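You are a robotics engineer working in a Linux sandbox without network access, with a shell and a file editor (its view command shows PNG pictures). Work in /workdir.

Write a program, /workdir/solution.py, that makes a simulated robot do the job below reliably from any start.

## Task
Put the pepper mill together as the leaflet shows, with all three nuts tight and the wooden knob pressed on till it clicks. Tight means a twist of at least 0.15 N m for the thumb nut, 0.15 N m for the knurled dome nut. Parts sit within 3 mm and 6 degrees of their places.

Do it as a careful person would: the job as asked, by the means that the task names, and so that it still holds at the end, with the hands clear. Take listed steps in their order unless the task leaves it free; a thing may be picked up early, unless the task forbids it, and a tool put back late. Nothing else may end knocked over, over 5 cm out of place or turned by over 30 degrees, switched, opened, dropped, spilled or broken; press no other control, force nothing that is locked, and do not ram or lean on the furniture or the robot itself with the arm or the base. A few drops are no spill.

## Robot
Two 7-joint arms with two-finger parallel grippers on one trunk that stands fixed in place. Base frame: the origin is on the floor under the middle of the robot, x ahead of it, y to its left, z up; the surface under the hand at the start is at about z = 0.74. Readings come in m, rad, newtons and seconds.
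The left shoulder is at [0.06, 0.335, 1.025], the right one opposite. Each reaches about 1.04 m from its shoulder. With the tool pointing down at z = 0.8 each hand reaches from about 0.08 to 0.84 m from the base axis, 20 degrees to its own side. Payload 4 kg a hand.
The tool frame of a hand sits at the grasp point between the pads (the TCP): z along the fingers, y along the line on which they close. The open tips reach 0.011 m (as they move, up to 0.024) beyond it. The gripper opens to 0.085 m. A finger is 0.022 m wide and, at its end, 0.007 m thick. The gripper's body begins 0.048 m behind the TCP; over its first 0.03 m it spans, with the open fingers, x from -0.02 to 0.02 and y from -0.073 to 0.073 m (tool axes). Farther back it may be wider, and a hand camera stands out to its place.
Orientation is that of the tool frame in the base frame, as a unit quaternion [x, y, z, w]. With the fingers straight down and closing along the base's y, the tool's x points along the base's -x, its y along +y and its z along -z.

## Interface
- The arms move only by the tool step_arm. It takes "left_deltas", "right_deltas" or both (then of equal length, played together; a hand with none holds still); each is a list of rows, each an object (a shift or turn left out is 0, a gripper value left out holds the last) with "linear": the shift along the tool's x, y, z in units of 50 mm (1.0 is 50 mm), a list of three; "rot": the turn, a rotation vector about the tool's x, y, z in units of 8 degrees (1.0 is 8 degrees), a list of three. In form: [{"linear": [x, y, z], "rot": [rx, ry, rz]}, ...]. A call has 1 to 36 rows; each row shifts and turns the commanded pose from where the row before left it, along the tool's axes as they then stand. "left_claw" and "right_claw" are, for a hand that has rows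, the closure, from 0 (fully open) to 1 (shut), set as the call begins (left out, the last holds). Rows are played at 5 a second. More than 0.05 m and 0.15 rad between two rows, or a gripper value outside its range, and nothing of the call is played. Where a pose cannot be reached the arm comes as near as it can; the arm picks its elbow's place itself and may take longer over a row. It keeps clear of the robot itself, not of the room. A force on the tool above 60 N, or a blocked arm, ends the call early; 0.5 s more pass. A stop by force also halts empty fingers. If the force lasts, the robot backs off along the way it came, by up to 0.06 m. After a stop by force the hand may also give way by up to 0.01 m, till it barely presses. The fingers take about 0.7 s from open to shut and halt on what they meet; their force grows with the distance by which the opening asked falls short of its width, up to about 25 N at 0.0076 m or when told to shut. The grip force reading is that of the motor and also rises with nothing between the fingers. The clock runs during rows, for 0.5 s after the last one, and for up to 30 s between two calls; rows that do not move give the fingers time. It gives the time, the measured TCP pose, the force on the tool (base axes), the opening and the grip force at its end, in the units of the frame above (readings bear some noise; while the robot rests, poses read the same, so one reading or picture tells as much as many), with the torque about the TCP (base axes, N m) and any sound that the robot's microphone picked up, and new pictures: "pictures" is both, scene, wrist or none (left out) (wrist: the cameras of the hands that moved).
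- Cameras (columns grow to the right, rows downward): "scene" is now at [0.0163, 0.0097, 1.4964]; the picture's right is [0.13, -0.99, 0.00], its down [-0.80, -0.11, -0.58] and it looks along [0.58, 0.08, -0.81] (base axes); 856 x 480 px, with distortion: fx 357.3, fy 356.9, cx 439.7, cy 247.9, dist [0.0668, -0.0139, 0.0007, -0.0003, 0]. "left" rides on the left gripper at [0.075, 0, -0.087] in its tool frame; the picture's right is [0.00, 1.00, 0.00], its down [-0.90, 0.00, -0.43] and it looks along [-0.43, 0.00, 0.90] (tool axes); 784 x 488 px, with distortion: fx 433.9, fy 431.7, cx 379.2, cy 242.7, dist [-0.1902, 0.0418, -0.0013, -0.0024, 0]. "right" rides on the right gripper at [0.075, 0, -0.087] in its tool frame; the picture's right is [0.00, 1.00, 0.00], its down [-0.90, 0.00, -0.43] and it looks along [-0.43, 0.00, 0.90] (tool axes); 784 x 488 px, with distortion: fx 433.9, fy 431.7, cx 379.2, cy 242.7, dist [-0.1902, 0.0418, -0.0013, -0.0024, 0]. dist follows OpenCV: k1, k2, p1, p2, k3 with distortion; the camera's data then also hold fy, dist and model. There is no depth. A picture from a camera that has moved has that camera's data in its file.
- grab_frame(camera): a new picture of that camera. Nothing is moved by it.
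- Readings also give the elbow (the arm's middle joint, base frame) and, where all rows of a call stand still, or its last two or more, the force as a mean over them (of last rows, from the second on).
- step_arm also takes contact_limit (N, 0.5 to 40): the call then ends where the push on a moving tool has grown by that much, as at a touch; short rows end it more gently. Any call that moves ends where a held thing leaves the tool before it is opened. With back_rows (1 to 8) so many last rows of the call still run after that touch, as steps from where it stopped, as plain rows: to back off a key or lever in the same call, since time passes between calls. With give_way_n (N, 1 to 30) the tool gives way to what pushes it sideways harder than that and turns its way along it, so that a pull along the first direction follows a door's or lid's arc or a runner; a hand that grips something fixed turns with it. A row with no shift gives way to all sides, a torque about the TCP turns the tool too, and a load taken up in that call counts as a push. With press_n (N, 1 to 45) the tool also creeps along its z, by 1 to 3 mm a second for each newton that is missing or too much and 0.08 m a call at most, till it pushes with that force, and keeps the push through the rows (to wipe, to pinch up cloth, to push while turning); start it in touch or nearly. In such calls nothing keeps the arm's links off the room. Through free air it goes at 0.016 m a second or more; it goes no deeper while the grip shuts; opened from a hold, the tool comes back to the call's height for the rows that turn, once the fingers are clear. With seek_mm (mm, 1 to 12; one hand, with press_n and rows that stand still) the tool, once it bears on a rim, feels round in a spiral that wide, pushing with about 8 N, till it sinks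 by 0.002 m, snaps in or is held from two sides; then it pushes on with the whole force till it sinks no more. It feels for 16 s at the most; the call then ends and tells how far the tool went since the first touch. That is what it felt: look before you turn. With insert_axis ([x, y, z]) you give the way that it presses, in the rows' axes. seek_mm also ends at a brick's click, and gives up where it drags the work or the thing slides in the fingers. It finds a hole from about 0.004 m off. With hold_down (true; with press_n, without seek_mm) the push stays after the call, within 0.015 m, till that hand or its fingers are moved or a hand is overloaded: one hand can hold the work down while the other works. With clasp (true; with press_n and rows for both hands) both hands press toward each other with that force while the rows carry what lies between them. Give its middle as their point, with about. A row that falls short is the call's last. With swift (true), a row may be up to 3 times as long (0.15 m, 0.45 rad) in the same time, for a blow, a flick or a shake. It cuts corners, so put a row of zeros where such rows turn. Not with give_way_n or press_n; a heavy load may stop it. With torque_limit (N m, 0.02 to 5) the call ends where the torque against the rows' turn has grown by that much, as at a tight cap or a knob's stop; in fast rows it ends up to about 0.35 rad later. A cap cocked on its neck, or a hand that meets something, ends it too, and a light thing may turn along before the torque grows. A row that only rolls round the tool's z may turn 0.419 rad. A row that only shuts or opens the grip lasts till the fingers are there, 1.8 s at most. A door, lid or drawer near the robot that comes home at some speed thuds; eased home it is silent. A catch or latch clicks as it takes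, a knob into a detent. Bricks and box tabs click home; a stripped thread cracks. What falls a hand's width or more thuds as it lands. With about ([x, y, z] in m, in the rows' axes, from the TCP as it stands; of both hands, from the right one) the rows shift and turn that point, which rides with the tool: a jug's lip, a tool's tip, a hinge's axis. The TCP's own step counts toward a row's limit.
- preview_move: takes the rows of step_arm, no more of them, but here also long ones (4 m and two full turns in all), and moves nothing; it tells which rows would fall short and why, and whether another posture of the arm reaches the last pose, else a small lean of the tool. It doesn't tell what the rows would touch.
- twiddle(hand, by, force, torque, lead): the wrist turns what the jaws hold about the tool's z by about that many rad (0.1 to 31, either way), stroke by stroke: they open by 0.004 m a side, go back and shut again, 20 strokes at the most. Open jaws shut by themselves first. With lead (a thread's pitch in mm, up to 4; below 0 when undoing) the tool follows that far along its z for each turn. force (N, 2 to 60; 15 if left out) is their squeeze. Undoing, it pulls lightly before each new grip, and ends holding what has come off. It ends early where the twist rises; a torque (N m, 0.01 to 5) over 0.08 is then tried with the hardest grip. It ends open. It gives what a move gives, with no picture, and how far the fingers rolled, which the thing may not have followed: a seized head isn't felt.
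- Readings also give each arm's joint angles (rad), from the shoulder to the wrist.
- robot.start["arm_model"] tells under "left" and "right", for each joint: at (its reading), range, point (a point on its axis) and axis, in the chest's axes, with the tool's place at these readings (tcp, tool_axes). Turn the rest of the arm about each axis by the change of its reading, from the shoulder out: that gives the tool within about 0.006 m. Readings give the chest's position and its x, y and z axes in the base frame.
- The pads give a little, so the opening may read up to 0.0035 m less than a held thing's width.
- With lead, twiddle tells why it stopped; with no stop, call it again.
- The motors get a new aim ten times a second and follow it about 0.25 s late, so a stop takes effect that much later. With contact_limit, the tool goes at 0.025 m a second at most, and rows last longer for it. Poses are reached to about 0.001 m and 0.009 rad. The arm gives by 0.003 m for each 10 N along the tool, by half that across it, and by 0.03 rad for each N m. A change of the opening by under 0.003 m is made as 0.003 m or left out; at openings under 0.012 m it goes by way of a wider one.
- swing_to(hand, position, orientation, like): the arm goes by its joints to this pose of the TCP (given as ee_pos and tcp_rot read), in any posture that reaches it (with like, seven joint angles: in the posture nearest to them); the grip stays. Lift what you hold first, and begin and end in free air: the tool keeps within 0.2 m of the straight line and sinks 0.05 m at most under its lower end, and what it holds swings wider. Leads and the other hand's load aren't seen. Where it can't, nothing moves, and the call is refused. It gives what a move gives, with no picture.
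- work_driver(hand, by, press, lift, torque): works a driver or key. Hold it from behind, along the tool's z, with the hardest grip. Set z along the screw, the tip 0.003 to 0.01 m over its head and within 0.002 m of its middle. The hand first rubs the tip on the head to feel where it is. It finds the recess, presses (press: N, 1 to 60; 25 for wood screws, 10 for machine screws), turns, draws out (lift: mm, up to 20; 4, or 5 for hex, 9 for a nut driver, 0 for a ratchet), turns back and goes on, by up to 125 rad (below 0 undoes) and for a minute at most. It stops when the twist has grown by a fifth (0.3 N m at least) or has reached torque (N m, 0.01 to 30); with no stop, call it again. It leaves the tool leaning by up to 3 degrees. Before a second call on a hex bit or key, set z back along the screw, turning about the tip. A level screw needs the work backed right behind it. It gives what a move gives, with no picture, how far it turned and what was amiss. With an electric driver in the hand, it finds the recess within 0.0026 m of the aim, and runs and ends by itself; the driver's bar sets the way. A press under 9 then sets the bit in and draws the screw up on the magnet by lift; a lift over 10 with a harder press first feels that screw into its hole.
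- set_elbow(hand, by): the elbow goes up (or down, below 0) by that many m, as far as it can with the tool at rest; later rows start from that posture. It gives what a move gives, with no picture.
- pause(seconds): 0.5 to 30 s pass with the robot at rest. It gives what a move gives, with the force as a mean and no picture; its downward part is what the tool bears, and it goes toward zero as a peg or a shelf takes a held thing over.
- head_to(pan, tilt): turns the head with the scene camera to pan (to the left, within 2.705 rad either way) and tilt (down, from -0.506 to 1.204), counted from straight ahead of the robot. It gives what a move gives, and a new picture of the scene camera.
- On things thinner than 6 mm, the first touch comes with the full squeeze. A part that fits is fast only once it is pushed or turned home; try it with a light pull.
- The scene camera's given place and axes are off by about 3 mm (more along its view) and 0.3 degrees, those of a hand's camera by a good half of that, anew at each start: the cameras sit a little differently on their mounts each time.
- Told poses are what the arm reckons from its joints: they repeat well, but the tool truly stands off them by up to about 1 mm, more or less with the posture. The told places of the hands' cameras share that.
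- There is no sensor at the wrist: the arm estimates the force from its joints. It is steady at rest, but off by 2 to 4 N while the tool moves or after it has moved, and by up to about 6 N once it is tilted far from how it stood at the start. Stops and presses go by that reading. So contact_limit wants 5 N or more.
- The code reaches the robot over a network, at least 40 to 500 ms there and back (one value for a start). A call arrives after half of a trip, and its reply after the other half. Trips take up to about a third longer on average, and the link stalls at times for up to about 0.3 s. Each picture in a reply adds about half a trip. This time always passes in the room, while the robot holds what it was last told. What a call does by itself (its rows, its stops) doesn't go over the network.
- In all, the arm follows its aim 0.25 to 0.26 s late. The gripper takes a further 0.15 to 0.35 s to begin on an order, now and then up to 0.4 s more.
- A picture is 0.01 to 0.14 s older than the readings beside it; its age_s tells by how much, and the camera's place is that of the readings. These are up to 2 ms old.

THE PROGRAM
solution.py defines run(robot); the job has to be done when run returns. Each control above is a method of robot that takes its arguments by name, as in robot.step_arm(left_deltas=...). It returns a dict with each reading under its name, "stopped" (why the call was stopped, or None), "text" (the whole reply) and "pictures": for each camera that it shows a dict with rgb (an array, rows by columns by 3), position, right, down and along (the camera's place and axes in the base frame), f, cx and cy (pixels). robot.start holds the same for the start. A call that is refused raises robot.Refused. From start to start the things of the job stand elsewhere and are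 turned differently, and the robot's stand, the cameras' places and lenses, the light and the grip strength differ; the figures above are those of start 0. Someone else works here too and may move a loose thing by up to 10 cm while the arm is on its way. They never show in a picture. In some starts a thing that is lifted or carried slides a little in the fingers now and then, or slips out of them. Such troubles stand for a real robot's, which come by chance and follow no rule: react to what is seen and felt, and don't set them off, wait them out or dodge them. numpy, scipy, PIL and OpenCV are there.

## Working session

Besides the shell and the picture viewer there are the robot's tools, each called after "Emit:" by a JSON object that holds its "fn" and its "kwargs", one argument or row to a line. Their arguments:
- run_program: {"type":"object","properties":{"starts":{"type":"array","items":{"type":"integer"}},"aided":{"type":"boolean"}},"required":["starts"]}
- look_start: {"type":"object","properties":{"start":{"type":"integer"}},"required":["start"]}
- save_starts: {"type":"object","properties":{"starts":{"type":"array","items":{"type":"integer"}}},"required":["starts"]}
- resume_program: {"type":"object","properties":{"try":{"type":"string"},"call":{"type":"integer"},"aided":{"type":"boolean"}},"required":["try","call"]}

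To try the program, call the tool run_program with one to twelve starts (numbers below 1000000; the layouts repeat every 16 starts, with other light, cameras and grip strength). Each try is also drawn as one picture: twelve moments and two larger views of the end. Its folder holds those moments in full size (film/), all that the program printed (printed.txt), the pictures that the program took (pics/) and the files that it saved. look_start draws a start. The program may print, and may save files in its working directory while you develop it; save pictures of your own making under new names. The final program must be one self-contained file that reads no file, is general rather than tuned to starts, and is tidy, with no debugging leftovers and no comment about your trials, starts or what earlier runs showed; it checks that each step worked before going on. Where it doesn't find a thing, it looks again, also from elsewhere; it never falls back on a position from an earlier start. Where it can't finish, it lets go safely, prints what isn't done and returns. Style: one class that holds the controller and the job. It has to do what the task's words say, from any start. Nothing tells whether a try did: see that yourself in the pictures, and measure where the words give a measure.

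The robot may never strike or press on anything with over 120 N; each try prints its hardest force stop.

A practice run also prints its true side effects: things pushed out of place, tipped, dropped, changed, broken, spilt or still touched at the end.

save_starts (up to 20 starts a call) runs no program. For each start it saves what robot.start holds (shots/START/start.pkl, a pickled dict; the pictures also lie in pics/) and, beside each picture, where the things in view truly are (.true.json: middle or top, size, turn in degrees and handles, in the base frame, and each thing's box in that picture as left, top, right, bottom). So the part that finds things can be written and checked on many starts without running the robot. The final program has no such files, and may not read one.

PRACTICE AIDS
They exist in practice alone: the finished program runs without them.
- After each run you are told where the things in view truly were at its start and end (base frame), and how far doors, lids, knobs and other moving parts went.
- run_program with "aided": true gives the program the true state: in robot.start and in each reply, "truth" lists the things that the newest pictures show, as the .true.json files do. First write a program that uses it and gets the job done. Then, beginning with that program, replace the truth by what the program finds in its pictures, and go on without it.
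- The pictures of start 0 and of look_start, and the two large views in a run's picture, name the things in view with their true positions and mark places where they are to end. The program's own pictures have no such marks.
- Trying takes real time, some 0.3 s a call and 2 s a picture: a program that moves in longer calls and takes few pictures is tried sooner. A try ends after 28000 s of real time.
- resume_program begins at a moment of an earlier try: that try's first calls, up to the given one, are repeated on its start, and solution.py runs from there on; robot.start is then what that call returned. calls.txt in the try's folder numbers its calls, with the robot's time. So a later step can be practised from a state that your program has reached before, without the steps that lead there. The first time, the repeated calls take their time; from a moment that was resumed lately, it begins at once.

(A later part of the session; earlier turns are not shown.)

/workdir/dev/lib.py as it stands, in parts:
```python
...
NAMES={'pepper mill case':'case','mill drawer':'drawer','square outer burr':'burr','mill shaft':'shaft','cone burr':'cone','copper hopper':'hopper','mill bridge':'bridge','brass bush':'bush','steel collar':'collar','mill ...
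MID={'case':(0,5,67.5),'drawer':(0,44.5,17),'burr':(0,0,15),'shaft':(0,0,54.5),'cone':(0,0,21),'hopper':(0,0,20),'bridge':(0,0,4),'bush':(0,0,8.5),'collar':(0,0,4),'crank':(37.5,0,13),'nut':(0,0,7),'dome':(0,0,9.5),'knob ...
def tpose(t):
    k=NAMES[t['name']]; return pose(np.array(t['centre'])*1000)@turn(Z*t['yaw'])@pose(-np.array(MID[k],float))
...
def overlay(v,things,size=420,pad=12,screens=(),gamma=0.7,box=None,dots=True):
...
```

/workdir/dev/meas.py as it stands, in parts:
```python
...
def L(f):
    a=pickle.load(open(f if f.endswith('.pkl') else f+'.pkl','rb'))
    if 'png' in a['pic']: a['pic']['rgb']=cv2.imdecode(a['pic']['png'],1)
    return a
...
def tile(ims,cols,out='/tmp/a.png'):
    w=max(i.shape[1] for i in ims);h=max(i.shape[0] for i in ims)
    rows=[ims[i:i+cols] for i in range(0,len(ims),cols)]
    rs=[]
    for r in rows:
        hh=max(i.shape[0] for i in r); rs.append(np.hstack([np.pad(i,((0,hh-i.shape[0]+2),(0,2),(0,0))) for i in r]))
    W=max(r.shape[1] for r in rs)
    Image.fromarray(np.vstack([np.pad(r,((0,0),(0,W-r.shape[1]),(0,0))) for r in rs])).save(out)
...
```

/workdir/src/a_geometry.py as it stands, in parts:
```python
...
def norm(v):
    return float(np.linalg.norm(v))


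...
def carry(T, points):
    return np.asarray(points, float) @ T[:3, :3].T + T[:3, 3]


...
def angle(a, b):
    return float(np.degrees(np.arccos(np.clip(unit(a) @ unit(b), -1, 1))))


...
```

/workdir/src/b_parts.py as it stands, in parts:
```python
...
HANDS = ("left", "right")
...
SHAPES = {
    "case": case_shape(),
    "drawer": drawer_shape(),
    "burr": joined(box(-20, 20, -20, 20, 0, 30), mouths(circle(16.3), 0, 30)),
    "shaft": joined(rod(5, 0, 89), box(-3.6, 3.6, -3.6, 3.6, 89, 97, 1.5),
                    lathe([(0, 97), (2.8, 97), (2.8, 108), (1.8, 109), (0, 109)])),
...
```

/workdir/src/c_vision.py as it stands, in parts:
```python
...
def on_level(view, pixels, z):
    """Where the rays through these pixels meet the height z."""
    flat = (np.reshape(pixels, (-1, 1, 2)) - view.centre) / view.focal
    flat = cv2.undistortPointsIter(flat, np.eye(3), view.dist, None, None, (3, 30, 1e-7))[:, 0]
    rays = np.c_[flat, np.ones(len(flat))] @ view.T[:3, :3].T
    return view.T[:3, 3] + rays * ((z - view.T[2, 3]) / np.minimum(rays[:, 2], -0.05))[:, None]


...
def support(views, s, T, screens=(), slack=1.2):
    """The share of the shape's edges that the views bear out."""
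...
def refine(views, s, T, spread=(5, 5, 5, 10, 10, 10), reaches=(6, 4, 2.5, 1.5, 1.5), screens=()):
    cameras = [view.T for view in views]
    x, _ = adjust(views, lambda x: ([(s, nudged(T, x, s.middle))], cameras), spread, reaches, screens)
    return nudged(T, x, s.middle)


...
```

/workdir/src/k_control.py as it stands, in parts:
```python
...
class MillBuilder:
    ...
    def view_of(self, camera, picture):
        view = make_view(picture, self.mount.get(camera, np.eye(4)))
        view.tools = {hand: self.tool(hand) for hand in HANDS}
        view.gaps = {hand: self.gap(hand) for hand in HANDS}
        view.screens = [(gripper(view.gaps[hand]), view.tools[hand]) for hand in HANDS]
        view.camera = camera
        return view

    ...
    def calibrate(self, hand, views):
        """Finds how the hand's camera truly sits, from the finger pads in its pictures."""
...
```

Emit:
{"fn": "run_program", "kwargs": {
  "starts": [11,12,14,9],
  "aided": true
}}

```text
start 11: the program ran to its end; ended at 106 s after 67 calls; force stops 0; side effects: none; picture: runs/005_start11/film.png
truly, at the start (base frame, m): pepper mill case middle [0.614, -0.041, 0.807], turned -104.0 degrees; mill drawer middle [0.5, 0.314, 0.764], turned -18.0 degrees; square outer burr middle [0.854, 0.253, 0.755], turned 44.0 degrees; mill shaft middle [0.712, 0.146, 0.803], turned -91.0 degrees; cone burr middle [0.639, 0.19, 0.769], turned -85.0 degrees; copper hopper middle [0.659, 0.333, 0.768], turned -129.0 degrees; mill bridge middle [0.737, -0.348, 0.76], turned -90.0 degrees; brass bush middle [0.508, -0.162, 0.748], turned -161.0 degrees; steel collar middle [0.625, -0.35, 0.752], turned -90.0 degrees; mill crank middle [0.685, -0.342, 0.769], turned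 -90.0 degrees; thumb nut middle [0.42, 0.007, 0.747], turned 162.0 degrees; thumb nut middle [0.422, -0.079, 0.747], turned 86.0 degrees; knurled dome nut middle [0.578, -0.328, 0.757], turned 166.0 degrees; wooden crank knob middle [0.542, -0.21, 0.752], turned 31.0 degrees; ribbed white board middle [0.645, -0.35, 0.75], turned -90.0 degrees; folded orange t-shirt middle [0.605, -0.624, 0.771], turned -89.0 degrees
truly, at the end (base frame, m): pepper mill case middle [0.614, -0.041, 0.807], turned -104.0 degrees; mill drawer middle [0.5, 0.314, 0.764], turned -18.0 degrees; square outer burr middle [0.854, 0.253, 0.755], turned 44.0 degrees; mill shaft middle [0.712, 0.146, 0.803], turned -91.0 degrees; cone burr middle [0.639, 0.19, 0.769], turned -85.0 degrees; copper hopper middle [0.659, 0.333, 0.768], turned -129.0 degrees; mill bridge middle [0.737, -0.348, 0.76], turned -90.0 degrees; brass bush middle [0.508, -0.162, 0.748], turned -161.0 degrees; steel collar middle [0.625, -0.35, 0.752], turned -90.0 degrees; mill crank middle [0.685, -0.342, 0.769], turned -90.0 degrees; thumb nut middle [0.42, 0.007, 0.747], turned 162.0 degrees; thumb nut middle [0.422, -0.079, 0.747], turned 86.0 degrees; knurled dome nut middle [0.578, -0.328, 0.757], turned 166.0 degrees; wooden crank knob middle [0.542, -0.21, 0.752], turned 31.0 degrees; mill leaflet middle [0.879, -0.031, 0.873], turned -90.0 degrees; large white board middle [0.629, 0.238, 0.759], turned -91.0 degrees
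truly, parts that move: white cake box right lid wing turns from 90 (shut) to 0 (open) degrees: 0 at the start, 0 to 0 on the way, 0 at the end; white cake box right back ear turns from 90 (shut) to 0 (open) degrees: 0 at the start, 0 to 0 on the way, 0 at the end; white cake box right side turns from 90 (shut) to 0 (open) degrees: -0 at the start, -0 to -0 on the way, -0 at the end; white cake box right front ear turns from 90 (shut) to 0 (open) degrees: -0 at the start, -0 to -0 on the way, -0 at the end
left 0.8158127398829645 [-0.01468958  0.94923332 -1.13070032]
right 0.7775042775066419 [-2.82348581 -1.96617916  0.27839476]
10 left hopper [665.  85.  60.] [85. 62.] [ 0.5 -0.3  0.9]
12 left hopper [596.  63.  68.] [64. 66.] [ 1.3 -0.4  1.2]
14 left cone [623.  69.  67.] [69. 69.] [1.2 0.1 0.8]
16 left cone [593.  57.  64.] [57. 62.] [1.  0.5 1.1]
18 left shaft [649.  68. 104.] [ 70. 101.] [1.4 0.1 1.5]
20 left shaft [670.  77.  51.] [78. 50.] [ 1.1 -0.2  1.1]
22 left burr [670.  50. 166.] [ 52. 157.] [ 2.6 -0.2  4.4]
24 left burr [693.  62.  48.] [63. 46.] [-1.5  0.3 -2.5]
26 left drawer [538.  71.  42.] [71. 43.] [-1.8 -1.1 -0.2]
28 left drawer [425.  43.  41.] [44. 42.] [-0.9 -0.4  0. ]
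32 right dome [604.  73.  42.] [72. 50.] [ 0.5  0.6 -0.1]
34 right dome [508.  44.  51.] [44. 57.] [-0.4 -0.3  0.5]
36 right collar [624.  73.  53.] [72. 58.] [ 0.4 -0.1  0.8]
38 right collar [558.  50.  64.] [50. 65.] [-0.6 -0.9 -0.7]
40 right crank [659.  79.  72.] [80. 74.] [-0.1 -0.5 -0.2]
42 right crank [635.  70.  82.] [70. 79.] [-0.6 -0.5  0.8]
44 right bridge [640.  64.  99.] [66. 98.] [ 0.2 -0.2 -0.3]
46 right bridge [667.  74.  65.] [74. 63.] [0.2 0.7 0.7]
48 right knob [489.  47.  67.] [46. 70.] [ 0.2 -0.3  0.4]
50 right knob [493.  42.  67.] [42. 64.] [ 0.1  0.2 -0. ]
52 right bush [491.  50.  60.] [50. 61.] [-0.5 -0.5  0.7]
54 right bush [472.  39.  58.] [39. 53.] [-0.  -0.4  1. ]
56 right nut [458.  47.  56.] [47. 55.] [-0.5 -0.2 -0. ]
58 right nut [435.  34.  59.] [34. 51.] [ 0.6 -0.9  0.1]
60 right nut [557.  63.  48.] [64. 46.] [ 0.2 -0.4  0.1]
62 right nut [485.  40.  50.] [39. 41.] [ 0.4 -0.3  0.7]
64 right case [641.  75.  85.] [79. 77.] [ 0.5 -0.8  0.3]
66 right case [648.  76.  80.] [76. 69.] [ 0.4 -0.6  1.3]
wall 190.12237119674683

start 12: the program ran to its end; ended at 88 s after 66 calls; force stops 0; side effects: none; picture: runs/005_start12/film.png
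truly, at the start (base frame, m): pepper mill case middle [0.53, 0.036, 0.807], turned -90.0 degrees; mill drawer middle [0.347, 0.311, 0.757], turned -171.0 degrees; square outer burr middle [0.453, 0.306, 0.763], turned 89.0 degrees; mill shaft middle [0.626, 0.217, 0.803], turned -105.0 degrees; cone burr middle [0.472, 0.21, 0.764], turned -15.0 degrees; copper hopper middle [0.704, 0.324, 0.766], turned 126.0 degrees; mill bridge middle [0.687, -0.298, 0.76], turned -90.0 degrees; brass bush middle [0.661, -0.068, 0.748], turned 33.0 degrees; steel collar middle [0.575, -0.3, 0.752], turned -90.0 degrees; mill crank middle [0.635, -0.292, 0.769], turned -90.0 degrees; thumb nut middle [0.53, -0.351, 0.755], turned 36.0 degrees; thumb nut middle [0.64, -0.428, 0.751], turned -6.0 degrees; knurled dome nut middle [0.672, -0.173, 0.755], turned 60.0 degrees; wooden crank knob middle [0.458, -0.366, 0.752], turned -119.0 degrees; large white board middle [0.567, 0.326, 0.759], turned -105.0 degrees; ribbed white board middle [0.595, -0.3, 0.75], turned -90.0 degrees
truly, at the end (base frame, m): pepper mill case middle [0.53, 0.036, 0.807], turned -90.0 degrees; mill drawer middle [0.347, 0.311, 0.757], turned -171.0 degrees; square outer burr middle [0.453, 0.306, 0.763], turned 89.0 degrees; mill shaft middle [0.626, 0.217, 0.803], turned -105.0 degrees; cone burr middle [0.472, 0.21, 0.764], turned -15.0 degrees; copper hopper middle [0.704, 0.324, 0.766], turned 126.0 degrees; mill bridge middle [0.687, -0.298, 0.76], turned -90.0 degrees; brass bush middle [0.661, -0.068, 0.748], turned 33.0 degrees; steel collar middle [0.575, -0.3, 0.752], turned -90.0 degrees; mill crank middle [0.635, -0.292, 0.769], turned -90.0 degrees; thumb nut middle [0.53, -0.351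, 0.755], turned 36.0 degrees; thumb nut middle [0.64, -0.428, 0.751], turned -6.0 degrees; knurled dome nut middle [0.672, -0.173, 0.755], turned 60.0 degrees; wooden crank knob middle [0.458, -0.366, 0.752], turned -119.0 degrees; folded orange t-shirt middle [0.555, -0.575, 0.771], turned -89.0 degrees; ribbed white board middle [0.595, -0.3, 0.75], turned -90.0 degrees
truly, parts that move: white cake box right side turns from 90 (shut) to 0 (open) degrees: -0 at the start, -0 to -0 on the way, -0 at the end; white cake box right front ear turns from 90 (shut) to 0 (open) degrees: -0 at the start, -0 to -0 on the way, -0 at the end
left 0.781801283797412 [ 1.62522078 -1.52316009  3.09876494]
right 0.861552330085947 [ 1.79886942 -0.04973968  1.15389947]
9 left shaft [662.  88.  58.] [87. 62.] [-0.2 -0.3  0.4]
11 left shaft [585.  65.  64.] [66. 66.] [0.2 0.6 0.1]
13 left cone [423.  42.  62.] [40. 67.] [ 0.2 -0.  -0. ]
15 left cone [432.  37.  71.] [37. 69.] [0.4 0.  0.5]
17 left burr [385.  38.  59.] [41. 55.] [-0.   0.6 -0. ]
19 left burr [398.  34.  74.] [34. 61.] [ 0.2  0.2 -0.1]
21 left drawer [341.  48.  48.] [53. 39.] [-0.5  0.9  0.7]
23 left drawer [328.  39.  98.] [39. 83.] [0.5 0.4 0.4]
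25 left hopper [639.  70.  86.] [79. 73.] [0.1 0.5 0.4]
27 left hopper [640.  70.  68.] [72. 50.] [0.3 0.7 0.4]
31 right knob [475.  55.  40.] [53. 64.] [-0.7  0.7 -0.5]
33 right knob [413.  35.  96.] [ 36. 101.] [0.  0.9 0.1]
35 right nut [435.  38.  72.] [34. 84.] [ 0.1  0.7 -0.6]
37 right nut [477.  42.  81.] [42. 82.] [-0.   0.  -0.3]
39 right collar [465.  37.  82.] [36. 87.] [-0.   0.  -0.2]
41 right collar [524.  47.  86.] [47. 82.] [-0.  -0.1 -0. ]
43 right crank [573.  61.  84.] [60. 83.] [-0.4 -0.4 -0.6]
45 right crank [598.  65.  88.] [64. 84.] [ 0.  -0.3 -1. ]
47 right bridge [621.  66.  86.] [66. 86.] [-0.4  0.2 -1.8]
49 right bridge [644.  71.  86.] [70. 81.] [-0.8 -0.5 -1.6]
51 right dome [622.  62.  80.] [62. 81.] [-0.5 -1.  -1.2]
53 right dome [637.  63.  79.] [62. 76.] [-0.3 -0.9 -1.3]
55 right bush [658.  70.  78.] [69. 78.] [ 0.7  0.2 -0.5]
57 right bush [657.  66.  73.] [65. 70.] [ 0.  -0.  -1.7]
59 right case [662.  85.  68.] [83. 69.] [-0.4 -0.7 -1.2]
61 right case [620.  71.  75.] [70. 74.] [ 0.4 -0.2 -0.1]
63 right nut [598.  62.  70.] [65. 64.] [ 0.4 -0.   0.2]
65 right nut [587.  55.  71.] [55. 59.] [-0.6 -1.2 -0.7]
wall 174.5637173652649

start 14: the program ran to its end; ended at 100 s after 66 calls; force stops 0; side effects: none; picture: runs/005_start14/film.png
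truly, at the start (base frame, m): pepper mill case middle [0.518, 0.111, 0.807], turned -81.0 degrees; mill drawer middle [0.568, 0.533, 0.764], turned -2.0 degrees; square outer burr middle [0.575, 0.292, 0.763], turned -160.0 degrees; mill shaft middle [0.68, 0.31, 0.803], turned -90.0 degrees; cone burr middle [0.413, 0.321, 0.761], turned -158.0 degrees; copper hopper middle [0.767, 0.451, 0.76], turned 88.0 degrees; mill bridge middle [0.674, -0.205, 0.76], turned -87.0 degrees; brass bush middle [0.559, -0.081, 0.75], turned -7.0 degrees; steel collar middle [0.562, -0.213, 0.752], turned -87.0 degrees; mill crank middle [0.622, -0.202, 0.769], turned -87.0 degrees; thumb nut middle [0.644, 0.183, 0.747], turned -29.0 degrees; thumb nut middle [0.529, -0.326, 0.755], turned 146.0 degrees; knurled dome nut middle [0.497, -0.039, 0.749], turned -17.0 degrees; wooden crank knob middle [0.47, -0.252, 0.765], turned -116.0 degrees; large white board middle [0.595, 0.4, 0.759], turned -90.0 degrees; ribbed white board middle [0.582, -0.212, 0.75], turned -87.0 degrees
truly, at the end (base frame, m): pepper mill case middle [0.518, 0.111, 0.807], turned -81.0 degrees; mill drawer middle [0.568, 0.533, 0.764], turned -2.0 degrees; square outer burr middle [0.575, 0.292, 0.763], turned -160.0 degrees; mill shaft middle [0.68, 0.31, 0.803], turned -90.0 degrees; cone burr middle [0.413, 0.321, 0.761], turned -158.0 degrees; copper hopper middle [0.767, 0.451, 0.76], turned 88.0 degrees; steel collar middle [0.562, -0.213, 0.752], turned -87.0 degrees; thumb nut middle [0.644, 0.183, 0.747], turned -29.0 degrees; knurled dome nut middle [0.497, -0.039, 0.749], turned -17.0 degrees; wooden crank knob middle [0.47, -0.252, 0.765], turned -116.0 degrees; mill leaflet middle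 [0.856, 0.132, 0.873], turned -90.0 degrees; large white board middle [0.595, 0.4, 0.759], turned -90.0 degrees; ribbed white board middle [0.582, -0.212, 0.75], turned -87.0 degrees
truly, parts that move: white cake box right back ear turns from 90 (shut) to 0 (open) degrees: 0 at the start, 0 to 0 on the way, 0 at the end; white cake box right lid wing turns from 90 (shut) to 0 (open) degrees: 0 at the start, 0 to 0 on the way, 0 at the end
left 0.809859813961853 [ 1.40676157  1.87473015 -4.86480307]
right 0.8401984403089261 [0.79842787 1.88729146 1.92855472]
9 left shaft [662.  82.  76.] [80. 87.] [0.4 0.7 0.2]
11 left shaft [648.  76.  84.] [77. 92.] [ 0.5 -0.3  0.2]
13 left burr [466.  38.  84.] [ 33. 104.] [-0.   0.1 -0.2]
15 left burr [534.  51. 101.] [ 52. 108.] [0.8 0.1 0.8]
17 left cone [356.  37.  53.] [33. 66.] [-0.  -0.2  0.8]
19 left cone [381.  35. 117.] [ 35. 112.] [0.8 0.1 0.3]
21 left drawer [473.  37. 114.] [ 40. 105.] [0.4 0.5 0.1]
23 left drawer [587.  65. 107.] [65. 99.] [0.2 0.7 0.2]
25 left hopper [667.  66. 109.] [ 68. 105.] [0.2 0.3 1.2]
27 left hopper [690.  77.  39.] [77. 38.] [0.7 0.6 0.3]
31 right knob [492.  58.  42.] [56. 57.] [ 0.3  0.4 -0.9]
33 right knob [420.  36.  65.] [37. 75.] [-0.6  0.3 -0.2]
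35 right nut [425.  36.  74.] [33. 82.] [ 0.1 -0.2 -0.2]
37 right nut [475.  42.  84.] [41. 82.] [0.3 0.  0.1]
39 right collar [475.  40.  78.] [39. 82.] [-0.7  0.1 -0.6]
41 right collar [520.  46.  81.] [46. 77.] [ 0.3 -0.6 -0. ]
43 right crank [585.  64.  79.] [64. 78.] [-0.3 -0.4 -0.7]
45 right crank [591.  64.  82.] [63. 78.] [-0.2  0.2  0.1]
47 right bridge [633.  70.  81.] [70. 80.] [ 0.3 -0.1 -0.8]
49 right bridge [635.  69.  79.] [69. 75.] [-0.6  0.2 -0.5]
51 right bush [556.  54.  71.] [54. 71.] [-0.1  0.5  0.1]
53 right bush [561.  51.  78.] [51. 72.] [-0.3 -0.8 -0.6]
55 right dome [508.  47.  73.] [47. 71.] [-0.8 -0.  -0.4]
57 right dome [526.  46.  71.] [46. 64.] [ 0.3 -0.9  0.5]
59 right case [652.  76.  87.] [77. 84.] [-0.8 -0.2 -0.8]
61 right case [662.  78.  81.] [78. 75.] [ 0.4 -0.4 -0.8]
63 right nut [657.  47. 152.] [ 50. 140.] [-0.  -0.8 -0.1]
65 right nut [763.  93.  27.] [89. 52.] [-3.1 -5.2  1.2]
wall 205.9906828403473

start 9: the program ran to its end; ended at 100 s after 67 calls; force stops 0; side effects: none; picture: runs/005_start9/film.png
truly, at the start (base frame, m): pepper mill case middle [0.578, 0.022, 0.807], turned -92.0 degrees; mill drawer middle [0.652, 0.454, 0.765], turned -99.0 degrees; square outer burr middle [0.504, 0.314, 0.76], turned -12.0 degrees; mill shaft middle [0.718, 0.236, 0.803], turned -93.0 degrees; cone burr middle [0.496, 0.165, 0.761], turned -28.0 degrees; copper hopper middle [0.713, 0.336, 0.768], turned -93.0 degrees; mill bridge middle [0.73, -0.307, 0.76], turned -93.0 degrees; brass bush middle [0.564, -0.299, 0.756], turned 127.0 degrees; steel collar middle [0.618, -0.303, 0.752], turned -93.0 degrees; mill crank middle [0.678, -0.299, 0.769], turned -93.0 degrees; thumb nut middle [0.713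, -0.075, 0.747], turned 61.0 degrees; thumb nut middle [0.618, -0.103, 0.747], turned 131.0 degrees; knurled dome nut middle [0.554, -0.43, 0.754], turned -97.0 degrees; wooden crank knob middle [0.744, -0.41, 0.765], turned 92.0 degrees; ribbed white board middle [0.638, -0.304, 0.75], turned -93.0 degrees; folded orange t-shirt middle [0.605, -0.574, 0.771], turned -89.0 degrees
truly, at the end (base frame, m): pepper mill case middle [0.578, 0.022, 0.807], turned -92.0 degrees; mill drawer middle [0.652, 0.454, 0.765], turned -99.0 degrees; square outer burr middle [0.504, 0.314, 0.76], turned -12.0 degrees; mill shaft middle [0.718, 0.236, 0.803], turned -93.0 degrees; cone burr middle [0.496, 0.165, 0.761], turned -28.0 degrees; copper hopper middle [0.713, 0.336, 0.768], turned -93.0 degrees; mill bridge middle [0.73, -0.307, 0.76], turned -93.0 degrees; brass bush middle [0.564, -0.299, 0.756], turned 127.0 degrees; steel collar middle [0.618, -0.303, 0.752], turned -93.0 degrees; mill crank middle [0.678, -0.299, 0.769], turned -93.0 degrees; thumb nut middle [0.713, -0.075, 0.747], turned 61.0 degrees; thumb nut middle [0.618, -0.103, 0.747], turned 131.0 degrees; knurled dome nut middle [0.554, -0.43, 0.754], turned -97.0 degrees; mill leaflet middle [0.896, 0.033, 0.873], turned -83.0 degrees; large white board middle [0.637, 0.33, 0.759], turned -93.0 degrees; white cake box right front ear middle [0.361, 0.65, 0.741], turned to -0.0 degrees (shut 90.0, open 0.0)
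truly, parts that move: white cake box right lid wing turns from 90 (shut) to 0 (open) degrees: 0 at the start, 0 to 0 on the way, 0 at the end; white cake box right back ear turns from 90 (shut) to 0 (open) degrees: 0 at the start, 0 to 0 on the way, 0 at the end; white cake box right side turns from 90 (shut) to 0 (open) degrees: -0 at the start, -0 to -0 on the way, -0 at the end; white cake box right front ear turns from 90 (shut) to 0 (open) degrees: -0 at the start, -0 to -0 on the way, -0 at the end
left 0.8195005461814645 [-0.57882041  0.61927554 -0.68194675]
right 0.8353808050615196 [ 0.10122018 -0.2158799  -2.02822173]
10 left shaft [654.  72.  96.] [ 71. 104.] [-0.6  0.2  0.6]
12 left shaft [666.  77.  59.] [79. 67.] [ 0.3  0.5 -0.1]
14 left hopper [652.  72.  86.] [71. 95.] [-0.3 -0.3  1.1]
16 left hopper [664.  75.  82.] [76. 87.] [0.  1.2 0.5]
18 left drawer [597.  63.  85.] [61. 94.] [ 0.1  0.6 -0.2]
20 left drawer [636.  71. 101.] [ 72. 104.] [-0.3  1.4  0.5]
22 left burr [435.  42.  64.] [38. 80.] [ 0.3 -0.2  0.2]
24 left burr [453.  40.  87.] [41. 92.] [0.2 0.4 0.9]
26 left cone [449.  42.  69.] [39. 80.] [-0.1  0.6  0.4]
28 left cone [471.  41.  74.] [42. 79.] [ 0.4 -0.5  0.3]
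32 right dome [582.  69.  43.] [70. 42.] [ 0.6 -0.4  0.3]
34 right dome [493.  42.  55.] [42. 49.] [ 0.1 -1.  -0.6]
36 right bush [554.  62.  52.] [63. 51.] [ 0.1 -0.8 -0.9]
38 right bush [495.  42.  55.] [43. 48.] [ 0.4 -0.9 -0.7]
40 right collar [637.  77.  46.] [79. 43.] [ 0.6 -1.1 -0.2]
42 right collar [547.  48.  53.] [48. 44.] [ 0.1 -0.3 -0.3]
44 right crank [644.  75.  74.] [79. 69.] [-0.2 -1.  -0.4]
46 right crank [617.  67.  70.] [67. 61.] [ 0.3 -0.8  0.3]
48 right bridge [658.  72.  89.] [76. 82.] [ 0.2 -0.9  0.3]
50 right bridge [663.  73.  68.] [75. 59.] [ 0.2 -1.6 -0.6]
52 right knob [650.  64.  92.] [69. 84.] [-0.1 -1.9 -0.1]
54 right knob [673.  69.  41.] [70. 33.] [ 0.3 -1.  -0.8]
56 right nut [671.  82.  52.] [84. 48.] [ 2.2  0.3 -0.4]
58 right nut [587.  52.  41.] [53. 33.] [2.2 0.  0.2]
60 right nut [666.  66.  91.] [71. 85.] [ 2.4 -0.5  0.4]
62 right nut [684.  70.  39.] [71. 33.] [ 2.2 -1.  -0. ]
64 right case [660.  81.  78.] [84. 73.] [ 2.2 -0.8  0.1]
66 right case [640.  74.  71.] [74. 63.] [ 2.9 -0.7 -0.5]
wall 188.71612310409546
```

```bash
cd /workdir; ls runs; tail -qn1 runs/*/printed.txt | tail -4;  cat runs/005*/printed.txt; head -12 runs/005*/log.txt
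```

```text
002_start0
003_start0
004_start0
005_start11
005_start12
005_start14
005_start9
wall 190.12237119674683
wall 174.5637173652649
wall 205.9906828403473
wall 188.71612310409546
left 0.8158127398829645 [-0.01468958  0.94923332 -1.13070032]
right 0.7775042775066419 [-2.82348581 -1.96617916  0.27839476]
10 left hopper [665.  85.  60.] [85. 62.] [ 0.5 -0.3  0.9]
12 left hopper [596.  63.  68.] [64. 66.] [ 1.3 -0.4  1.2]
14 left cone [623.  69.  67.] [69. 69.] [1.2 0.1 0.8]
16 left cone [593.  57.  64.] [57. 62.] [1.  0.5 1.1]
18 left shaft [649.  68. 104.] [ 70. 101.] [1.4 0.1 1.5]
20 left shaft [670.  77.  51.] [78. 50.] [ 1.1 -0.2  1.1]
22 left burr [670.  50. 166.] [ 52. 157.] [ 2.6 -0.2  4.4]
24 left burr [693.  62.  48.] [63. 46.] [-1.5  0.3 -2.5]
26 left drawer [538.  71.  42.] [71. 43.] [-1.8 -1.1 -0.2]
28 left drawer [425.  43.  41.] [44. 42.] [-0.9 -0.4  0. ]
32 right dome [604.  73.  42.] [72. 50.] [ 0.5  0.6 -0.1]
34 right dome [508.  44.  51.] [44. 57.] [-0.4 -0.3  0.5]
36 right collar [624.  73.  53.] [72. 58.] [ 0.4 -0.1  0.8]
38 right collar [558.  50.  64.] [50. 65.] [-0.6 -0.9 -0.7]
40 right crank [659.  79.  72.] [80. 74.] [-0.1 -0.5 -0.2]
42 right crank [635.  70.  82.] [70. 79.] [-0.6 -0.5  0.8]
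44 right bridge [640.  64.  99.] [66. 98.] [ 0.2 -0.2 -0.3]
46 right bridge [667.  74.  65.] [74. 63.] [0.2 0.7 0.7]
48 right knob [489.  47.  67.] [46. 70.] [ 0.2 -0.3  0.4]
50 right knob [493.  42.  67.] [42. 64.] [ 0.1  0.2 -0. ]
52 right bush [491.  50.  60.] [50. 61.] [-0.5 -0.5  0.7]
54 right bush [472.  39.  58.] [39. 53.] [-0.  -0.4  1. ]
56 right nut [458.  47.  56.] [47. 55.] [-0.5 -0.2 -0. ]
58 right nut [435.  34.  59.] [34. 51.] [ 0.6 -0.9  0.1]
60 right nut [557.  63.  48.] [64. 46.] [ 0.2 -0.4  0.1]
62 right nut [485.  40.  50.] [39. 41.] [ 0.4 -0.3  0.7]
64 right case [641.  75.  85.] [79. 77.] [ 0.5 -0.8  0.3]
66 right case [648.  76.  80.] [76. 69.] [ 0.4 -0.6  1.3]
wall 190.12237119674683
left 0.781801283797412 [ 1.62522078 -1.52316009  3.09876494]
right 0.861552330085947 [ 1.79886942 -0.04973968  1.15389947]
9 left shaft [662.  88.  58.] [87. 62.] [-0.2 -0.3  0.4]
11 left shaft [585.  65.  64.] [66. 66.] [0.2 0.6 0.1]
13 left cone [423.  42.  62.] [40. 67.] [ 0.2 -0.  -0. ]
15 left cone [432.  37.  71.] [37. 69.] [0.4 0.  0.5]
17 left burr [385.  38.  59.] [41. 55.] [-0.   0.6 -0. ]
19 left burr [398.  34.  74.] [34. 61.] [ 0.2  0.2 -0.1]
21 left drawer [341.  48.  48.] [53. 39.] [-0.5  0.9  0.7]
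23 left drawer [328.  39.  98.] [39. 83.] [0.5 0.4 0.4]
25 left hopper [639.  70.  86.] [79. 73.] [0.1 0.5 0.4]
27 left hopper [640.  70.  68.] [72. 50.] [0.3 0.7 0.4]
31 right knob [475.  55.  40.] [53. 64.] [-0.7  0.7 -0.5]
33 right knob [413.  35.  96.] [ 36. 101.] [0.  0.9 0.1]
35 right nut [435.  38.  72.] [34. 84.] [ 0.1  0.7 -0.6]
37 right nut [477.  42.  81.] [42. 82.] [-0.   0.  -0.3]
39 right collar [465.  37.  82.] [36. 87.] [-0.   0.  -0.2]
41 right collar [524.  47.  86.] [47. 82.] [-0.  -0.1 -0. ]
43 right crank [573.  61.  84.] [60. 83.] [-0.4 -0.4 -0.6]
45 right crank [598.  65.  88.] [64. 84.] [ 0.  -0.3 -1. ]
47 right bridge [621.  66.  86.] [66. 86.] [-0.4  0.2 -1.8]
49 right bridge [644.  71.  86.] [70. 81.] [-0.8 -0.5 -1.6]
51 right dome [622.  62.  80.] [62. 81.] [-0.5 -1.  -1.2]
53 right dome [637.  63.  79.] [62. 76.] [-0.3 -0.9 -1.3]
55 right bush [658.  70.  78.] [69. 78.] [ 0.7  0.2 -0.5]
57 right bush [657.  66.  73.] [65. 70.] [ 0.  -0.  -1.7]
59 right case [662.  85.  68.] [83. 69.] [-0.4 -0.7 -1.2]
61 right case [620.  71.  75.] [70. 74.] [ 0.4 -0.2 -0.1]
63 right nut [598.  62.  70.] [65. 64.] [ 0.4 -0.   0.2]
65 right nut [587.  55.  71.] [55. 59.] [-0.6 -1.2 -0.7]
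wall 174.5637173652649
left 0.809859813961853 [ 1.40676157  1.87473015 -4.86480307]
right 0.8401984403089261 [0.79842787 1.88729146 1.92855472]
9 left shaft [662.  82.  76.] [80. 87.] [0.4 0.7 0.2]
11 left shaft [648.  76.  84.] [77. 92.] [ 0.5 -0.3  0.2]
13 left burr [466.  38.  84.] [ 33. 104.] [-0.   0.1 -0.2]
15 left burr [534.  51. 101.] [ 52. 108.] [0.8 0.1 0.8]
17 left cone [356.  37.  53.] [33. 66.] [-0.  -0.2  0.8]
19 left cone [381.  35. 117.] [ 35. 112.] [0.8 0.1 0.3]
21 left drawer [473.  37. 114.] [ 40. 105.] [0.4 0.5 0.1]
23 left drawer [587.  65. 107.] [65. 99.] [0.2 0.7 0.2]
25 left hopper [667.  66. 109.] [ 68. 105.] [0.2 0.3 1.2]
27 left hopper [690.  77.  39.] [77. 38.] [0.7 0.6 0.3]
31 right knob [492.  58.  42.] [56. 57.] [ 0.3  0.4 -0.9]
33 right knob [420.  36.  65.] [37. 75.] [-0.6  0.3 -0.2]
35 right nut [425.  36.  74.] [33. 82.] [ 0.1 -0.2 -0.2]
37 right nut [475.  42.  84.] [41. 82.] [0.3 0.  0.1]
39 right collar [475.  40.  78.] [39. 82.] [-0.7  0.1 -0.6]
41 right collar [520.  46.  81.] [46. 77.] [ 0.3 -0.6 -0. ]
43 right crank [585.  64.  79.] [64. 78.] [-0.3 -0.4 -0.7]
45 right crank [591.  64.  82.] [63. 78.] [-0.2  0.2  0.1]
47 right bridge [633.  70.  81.] [70. 80.] [ 0.3 -0.1 -0.8]
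49 right bridge [635.  69.  79.] [69. 75.] [-0.6  0.2 -0.5]
51 right bush [556.  54.  71.] [54. 71.] [-0.1  0.5  0.1]
53 right bush [561.  51.  78.] [51. 72.] [-0.3 -0.8 -0.6]
55 right dome [508.  47.  73.] [47. 71.] [-0.8 -0.  -0.4]
57 right dome [526.  46.  71.] [46. 64.] [ 0.3 -0.9  0.5]
59 right case [652.  76.  87.] [77. 84.] [-0.8 -0.2 -0.8]
61 right case [662.  78.  81.] [78. 75.] [ 0.4 -0.4 -0.8]
63 right nut [657.  47. 152.] [ 50. 140.] [-0.  -0.8 -0.1]
65 right nut [763.  93.  27.] [89. 52.] [-3.1 -5.2  1.2]
wall 205.9906828403473
left 0.8195005461814645 [-0.57882041  0.61927554 -0.68194675]
right 0.8353808050615196 [ 0.10122018 -0.2158799  -2.02822173]
10 left shaft [654.  72.  96.] [ 71. 104.] [-0.6  0.2  0.6]
12 left shaft [666.  77.  59.] [79. 67.] [ 0.3  0.5 -0.1]
14 left hopper [652.  72.  86.] [71. 95.] [-0.3 -0.3  1.1]
16 left hopper [664.  75.  82.] [76. 87.] [0.  1.2 0.5]
18 left drawer [597.  63.  85.] [61. 94.] [ 0.1  0.6 -0.2]
20 left drawer [636.  71. 101.] [ 72. 104.] [-0.3  1.4  0.5]
22 left burr [435.  42.  64.] [38. 80.] [ 0.3 -0.2  0.2]
24 left burr [453.  40.  87.] [41. 92.] [0.2 0.4 0.9]
26 left cone [449.  42.  69.] [39. 80.] [-0.1  0.6  0.4]
28 left cone [471.  41.  74.] [42. 79.] [ 0.4 -0.5  0.3]
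32 right dome [582.  69.  43.] [70. 42.] [ 0.6 -0.4  0.3]
34 right dome [493.  42.  55.] [42. 49.] [ 0.1 -1.  -0.6]
36 right bush [554.  62.  52.] [63. 51.] [ 0.1 -0.8 -0.9]
38 right bush [495.  42.  55.] [43. 48.] [ 0.4 -0.9 -0.7]
40 right collar [637.  77.  46.] [79. 43.] [ 0.6 -1.1 -0.2]
42 right collar [547.  48.  53.] [48. 44.] [ 0.1 -0.3 -0.3]
44 right crank [644.  75.  74.] [79. 69.] [-0.2 -1.  -0.4]
46 right crank [617.  67.  70.] [67. 61.] [ 0.3 -0.8  0.3]
48 right bridge [658.  72.  89.] [76. 82.] [ 0.2 -0.9  0.3]
50 right bridge [663.  73.  68.] [75. 59.] [ 0.2 -1.6 -0.6]
52 right knob [650.  64.  92.] [69. 84.] [-0.1 -1.9 -0.1]
54 right knob [673.  69.  41.] [70. 33.] [ 0.3 -1.  -0.8]
56 right nut [671.  82.  52.] [84. 48.] [ 2.2  0.3 -0.4]
58 right nut [587.  52.  41.] [53. 33.] [2.2 0.  0.2]
60 right nut [666.  66.  91.] [71. 85.] [ 2.4 -0.5  0.4]
62 right nut [684.  70.  39.] [71. 33.] [ 2.2 -1.  -0. ]
64 right case [660.  81.  78.] [84. 73.] [ 2.2 -0.8  0.1]
66 right case [640.  74.  71.] [74. 63.] [ 2.9 -0.7 -0.5]
wall 188.71612310409546
==> runs/005_start11/log.txt <==
1 t=8.2 w=10 step_arm main {'left_deltas': 36, 'right_deltas': 36} l:[456.8, 295.1, 1000.8] F[-1.1, -1.0, -1.6] g85.1/0.1 q67=[1.468, 2.693] r:[459.5, -245.6, 1002.7] F[-0.3, 1.6, 1.8] g85.1/0.0 q67=[1.426, 1.597] 
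2 t=10.3 w=13 step_arm main {'left_deltas': 7, 'right_deltas': 7} l:[456.8, 295.1, 1000.8] F[-1.4, -0.9, -1.7] g85.1/0.0 q67=[1.468, 2.693] r:[455.7, -214.6, 1000.5] F[-0.8, 0.0, 1.5] g85.1/0.0 q67=[1.449, 2.423] 
3 t=10.3 w=15 grab_frame main {'camera': 'left'} 
4 t=10.3 w=18 grab_frame main {'camera': 'right'} 
5 t=12.7 w=20 step_arm main {'left_deltas': 5, 'right_deltas': 5} l:[657.2, 304.1, 991.9] F[1.3, 1.8, 0.5] g85.1/0.0 q67=[1.581, 2.676] r:[655.9, -223.2, 992.8] F[-0.7, 0.2, 0.9] g85.1/0.1 q67=[1.614, 2.461] 
6 t=12.7 w=22 grab_frame main {'camera': 'left'} 
7 t=12.7 w=25 grab_frame main {'camera': 'right'} 
8 t=17.3 w=30 step_arm main {'right_deltas': 8} r:[400.3, -400.3, 1079.6] F[-1.2, 0.0, 1.0] g85.1/0.2 q67=[1.395, 2.78] 
9 t=20.2 w=34 step_arm main {'left_deltas': 11} l:[665.0, 353.3, 899.9] F[-0.5, -0.8, -0.1] g85.1/0.0 q67=[1.492, 2.068] 
10 t=20.2 w=37 grab_frame main {'camera': 'left'} 
11 t=22.2 w=39 step_arm main {'left_deltas': 4} l:[641.2, 299.5, 896.3] F[1.2, 0.0, -0.7] g85.1/0.1 q67=[1.114, 1.998] 
12 t=22.2 w=42 grab_frame main {'camera': 'left'} 

==> runs/005_start12/log.txt <==
1 t=1.9 w=3 step_arm main {'left_deltas': 5, 'right_deltas': 5} l:[455.7, 294.4, 1000.1] F[0.4, -1.0, 1.7] g85.1/0.0 q67=[1.464, 2.663] r:[455.6, -214.5, 999.7] F[-0.1, -1.7, -0.8] g85.1/0.1 q67=[1.485, 2.222] 
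2 t=1.9 w=5 grab_frame main {'camera': 'left'} 
3 t=1.9 w=8 grab_frame main {'camera': 'right'} 
4 t=4.2 w=10 step_arm main {'left_deltas': 5, 'right_deltas': 5} l:[656.5, 303.8, 991.3] F[-0.5, 0.6, 0.0] g85.1/0.0 q67=[1.573, 2.646] r:[656.5, -223.3, 990.6] F[0.3, -1.3, -0.1] g85.1/0.1 q67=[1.655, 2.353] 
5 t=4.2 w=13 grab_frame main {'camera': 'left'} 
6 t=4.2 w=16 grab_frame main {'camera': 'right'} 
7 t=8.1 w=21 step_arm main {'right_deltas': 8} r:[399.5, -399.8, 1079.0] F[-0.5, -0.9, -2.2] g85.1/0.0 q67=[1.4, 2.686] 
8 t=10.3 w=26 step_arm main {'left_deltas': 8} l:[636.5, 235.2, 934.4] F[-1.0, 1.4, 0.6] g85.1/0.1 q67=[1.525, 2.058] 
9 t=10.3 w=28 grab_frame main {'camera': 'left'} 
10 t=12.0 w=31 step_arm main {'left_deltas': 4} l:[599.1, 190.5, 930.2] F[-0.9, 0.7, -0.2] g85.1/0.0 q67=[1.145, 1.983] 
11 t=12.0 w=33 grab_frame main {'camera': 'left'} 
12 t=15.1 w=37 step_arm main {'left_deltas': 11} l:[472.2, 235.1, 840.1] F[-0.2, -0.8, 1.4] g85.1/0.0 q67=[0.705, 1.965] 

==> runs/005_start14/log.txt <==
1 t=1.9 w=3 step_arm main {'left_deltas': 4, 'right_deltas': 4} l:[456.3, 294.1, 1000.8] F[0.0, 0.8, -0.7] g85.2/0.0 q67=[1.484, 2.482] r:[456.1, -214.9, 1000.4] F[0.5, -0.2, 1.6] g85.2/0.1 q67=[1.457, 2.367] 
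2 t=1.9 w=5 grab_frame main {'camera': 'left'} 
3 t=1.9 w=7 grab_frame main {'camera': 'right'} 
4 t=4.7 w=10 step_arm main {'left_deltas': 5, 'right_deltas': 5} l:[656.5, 304.3, 991.6] F[1.8, 0.9, -1.4] g85.2/0.1 q67=[1.607, 2.515] r:[655.7, -223.9, 991.3] F[0.4, 0.2, -0.7] g85.2/0.1 q67=[1.611, 2.424] 
5 t=4.7 w=11 grab_frame main {'camera': 'left'} 
6 t=4.7 w=17 grab_frame main {'camera': 'right'} 
7 t=9.2 w=24 step_arm main {'right_deltas': 8} r:[399.0, -399.6, 1079.7] F[0.5, 0.0, -0.9] g85.2/0.1 q67=[1.393, 2.765] 
8 t=12.2 w=27 step_arm main {'left_deltas': 11} l:[680.4, 332.0, 934.2] F[0.2, 2.1, 0.5] g85.2/0.1 q67=[1.391, 1.627] 
9 t=12.2 w=32 grab_frame main {'camera': 'left'} 
10 t=14.3 w=34 step_arm main {'left_deltas': 4} l:[670.6, 272.7, 930.3] F[-1.4, 1.1, 0.7] g85.2/0.0 q67=[1.34, 1.532] 
11 t=14.3 w=37 grab_frame main {'camera': 'left'} 
12 t=17.7 w=40 step_arm main {'left_deltas': 11} l:[562.4, 313.8, 838.9] F[-2.9, 2.4, -1.1] g85.2/0.2 q67=[0.581, 1.328] 

==> runs/005_start9/log.txt <==
1 t=8.2 w=9 step_arm main {'left_deltas': 36, 'right_deltas': 36} l:[456.2, 294.5, 1000.7] F[0.0, -0.3, 0.2] g85.1/0.0 q67=[1.477, 2.524] r:[463.5, -234.6, 1001.4] F[1.5, -0.2, -2.1] g85.1/0.0 q67=[1.429, 1.665] 
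2 t=10.1 w=13 step_arm main {'left_deltas': 7, 'right_deltas': 7} l:[456.1, 294.5, 1000.8] F[-0.1, -0.4, 0.2] g85.1/0.0 q67=[1.477, 2.524] r:[456.4, -215.1, 1000.7] F[0.6, -1.1, -0.3] g85.1/0.0 q67=[1.454, 2.506] 
3 t=10.1 w=15 grab_frame main {'camera': 'left'} 
4 t=10.1 w=18 grab_frame main {'camera': 'right'} 
5 t=12.9 w=21 step_arm main {'left_deltas': 5, 'right_deltas': 5} l:[656.0, 305.3, 992.4] F[-0.2, -1.0, 0.2] g85.1/0.0 q67=[1.6, 2.543] r:[656.1, -225.2, 992.8] F[1.4, 0.1, -1.2] g85.1/0.1 q67=[1.597, 2.529] 
6 t=12.9 w=23 grab_frame main {'camera': 'left'} 
7 t=12.9 w=26 grab_frame main {'camera': 'right'} 
8 t=17.2 w=32 step_arm main {'right_deltas': 8} r:[400.6, -399.3, 1079.3] F[1.1, -0.1, -0.2] g85.1/0.1 q67=[1.396, 2.801] 
9 t=21.2 w=38 step_arm main {'left_deltas': 13} l:[711.9, 256.8, 934.6] F[-1.4, -0.5, 0.5] g85.1/0.0 q67=[1.232, 1.321] 
10 t=21.2 w=40 grab_frame main {'camera': 'left'} 
11 t=24.0 w=43 step_arm main {'left_deltas': 9} l:[691.2, 209.4, 930.0] F[-0.5, -0.1, 0.3] g85.1/0.2 q67=[1.374, 1.974] 
12 t=24.0 w=45 grab_frame main {'camera': 'left'} 
```

```bash
cd /workdir/dev; cat >> lib.py <<'E'
class Off(MillBuilder):
    """offline: a recorded run"""
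    def __init__(s,d):
        s.d=d; s.files=sorted(glob.glob(d+'/v[0-9]*.pkl')); s.mount={h:np.eye(4) for h in HANDS}; s.cache={}
        s.cal={}
        for h in HANDS:
            vs=[s.view(f) for f in s.files if f[-5]==h[0]][:3]; s.cal[h]=s.calibrate(h,vs)
    def view(s,f):
        if f not in s.cache:
            if len(s.cache)>30: s.cache.clear()
            a=L(f); s.state=a['st']; cam={'l':'left','r':'right','s':'scene'}[f[-5]]
            v=s.view_of(cam,a['pic']); v.raw=a['pic']['rgb']; v.truth=a['truth']; v.st=a['st']; v.who=a['who']; v.n=int(f[-8:-5]); s.cache[f]=v
        return s.cache[f]
    def at(s,n,c=''):
        return s.view([f for f in s.files if int(f[-8:-5])==n and c in f[-5]][0])
    def pairs(s):
        ls=[l.split() for l in open(s.d+'/printed.txt') if l[0].isdigit()]
        for a,b in zip(ls[::2],ls[1::2]):
            vs=[s.at(int(a[0])),s.at(int(b[0]))]
            c=on_level(vs[0],vs[0].centre,755)[0]
            t=min([t for t in vs[0].truth if NAMES.get(t['name'])==a[2]],key=lambda t:norm(np.array(t['centre'])*1000-c))
            yield a[2],vs,t
E
cat > fit1.py <<'E'
from lib import *
ims=[]
for d in sorted(glob.glob('../runs/005_*')):
    o=Off(d); errs={'left':[],'right':[]}
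    for k,vs,t in o.pairs():
        if t['tilt']: continue
        s=SHAPES[k]; T=refine(vs,s,tpose(t),(2,2,2,1,1,2))
        e=carry(T,MID[k])-np.array(t['centre'])*1000
        print(d[-2:],k,e,'tilt %.1f'%angle(T[:3,2],Z),'sup %.2f'%support(vs,s,T))
        if k in('nut','knob','dome','bush','cone','collar','shaft') and d[-2:] in('t9','14'): ims+=[overlay(v,[(s,T)],250) for v in vs]
tile(ims,7)
E
python3 fit1.py | sort -k2,2 | column -c 200
```

```text
bash: column: command not found
```

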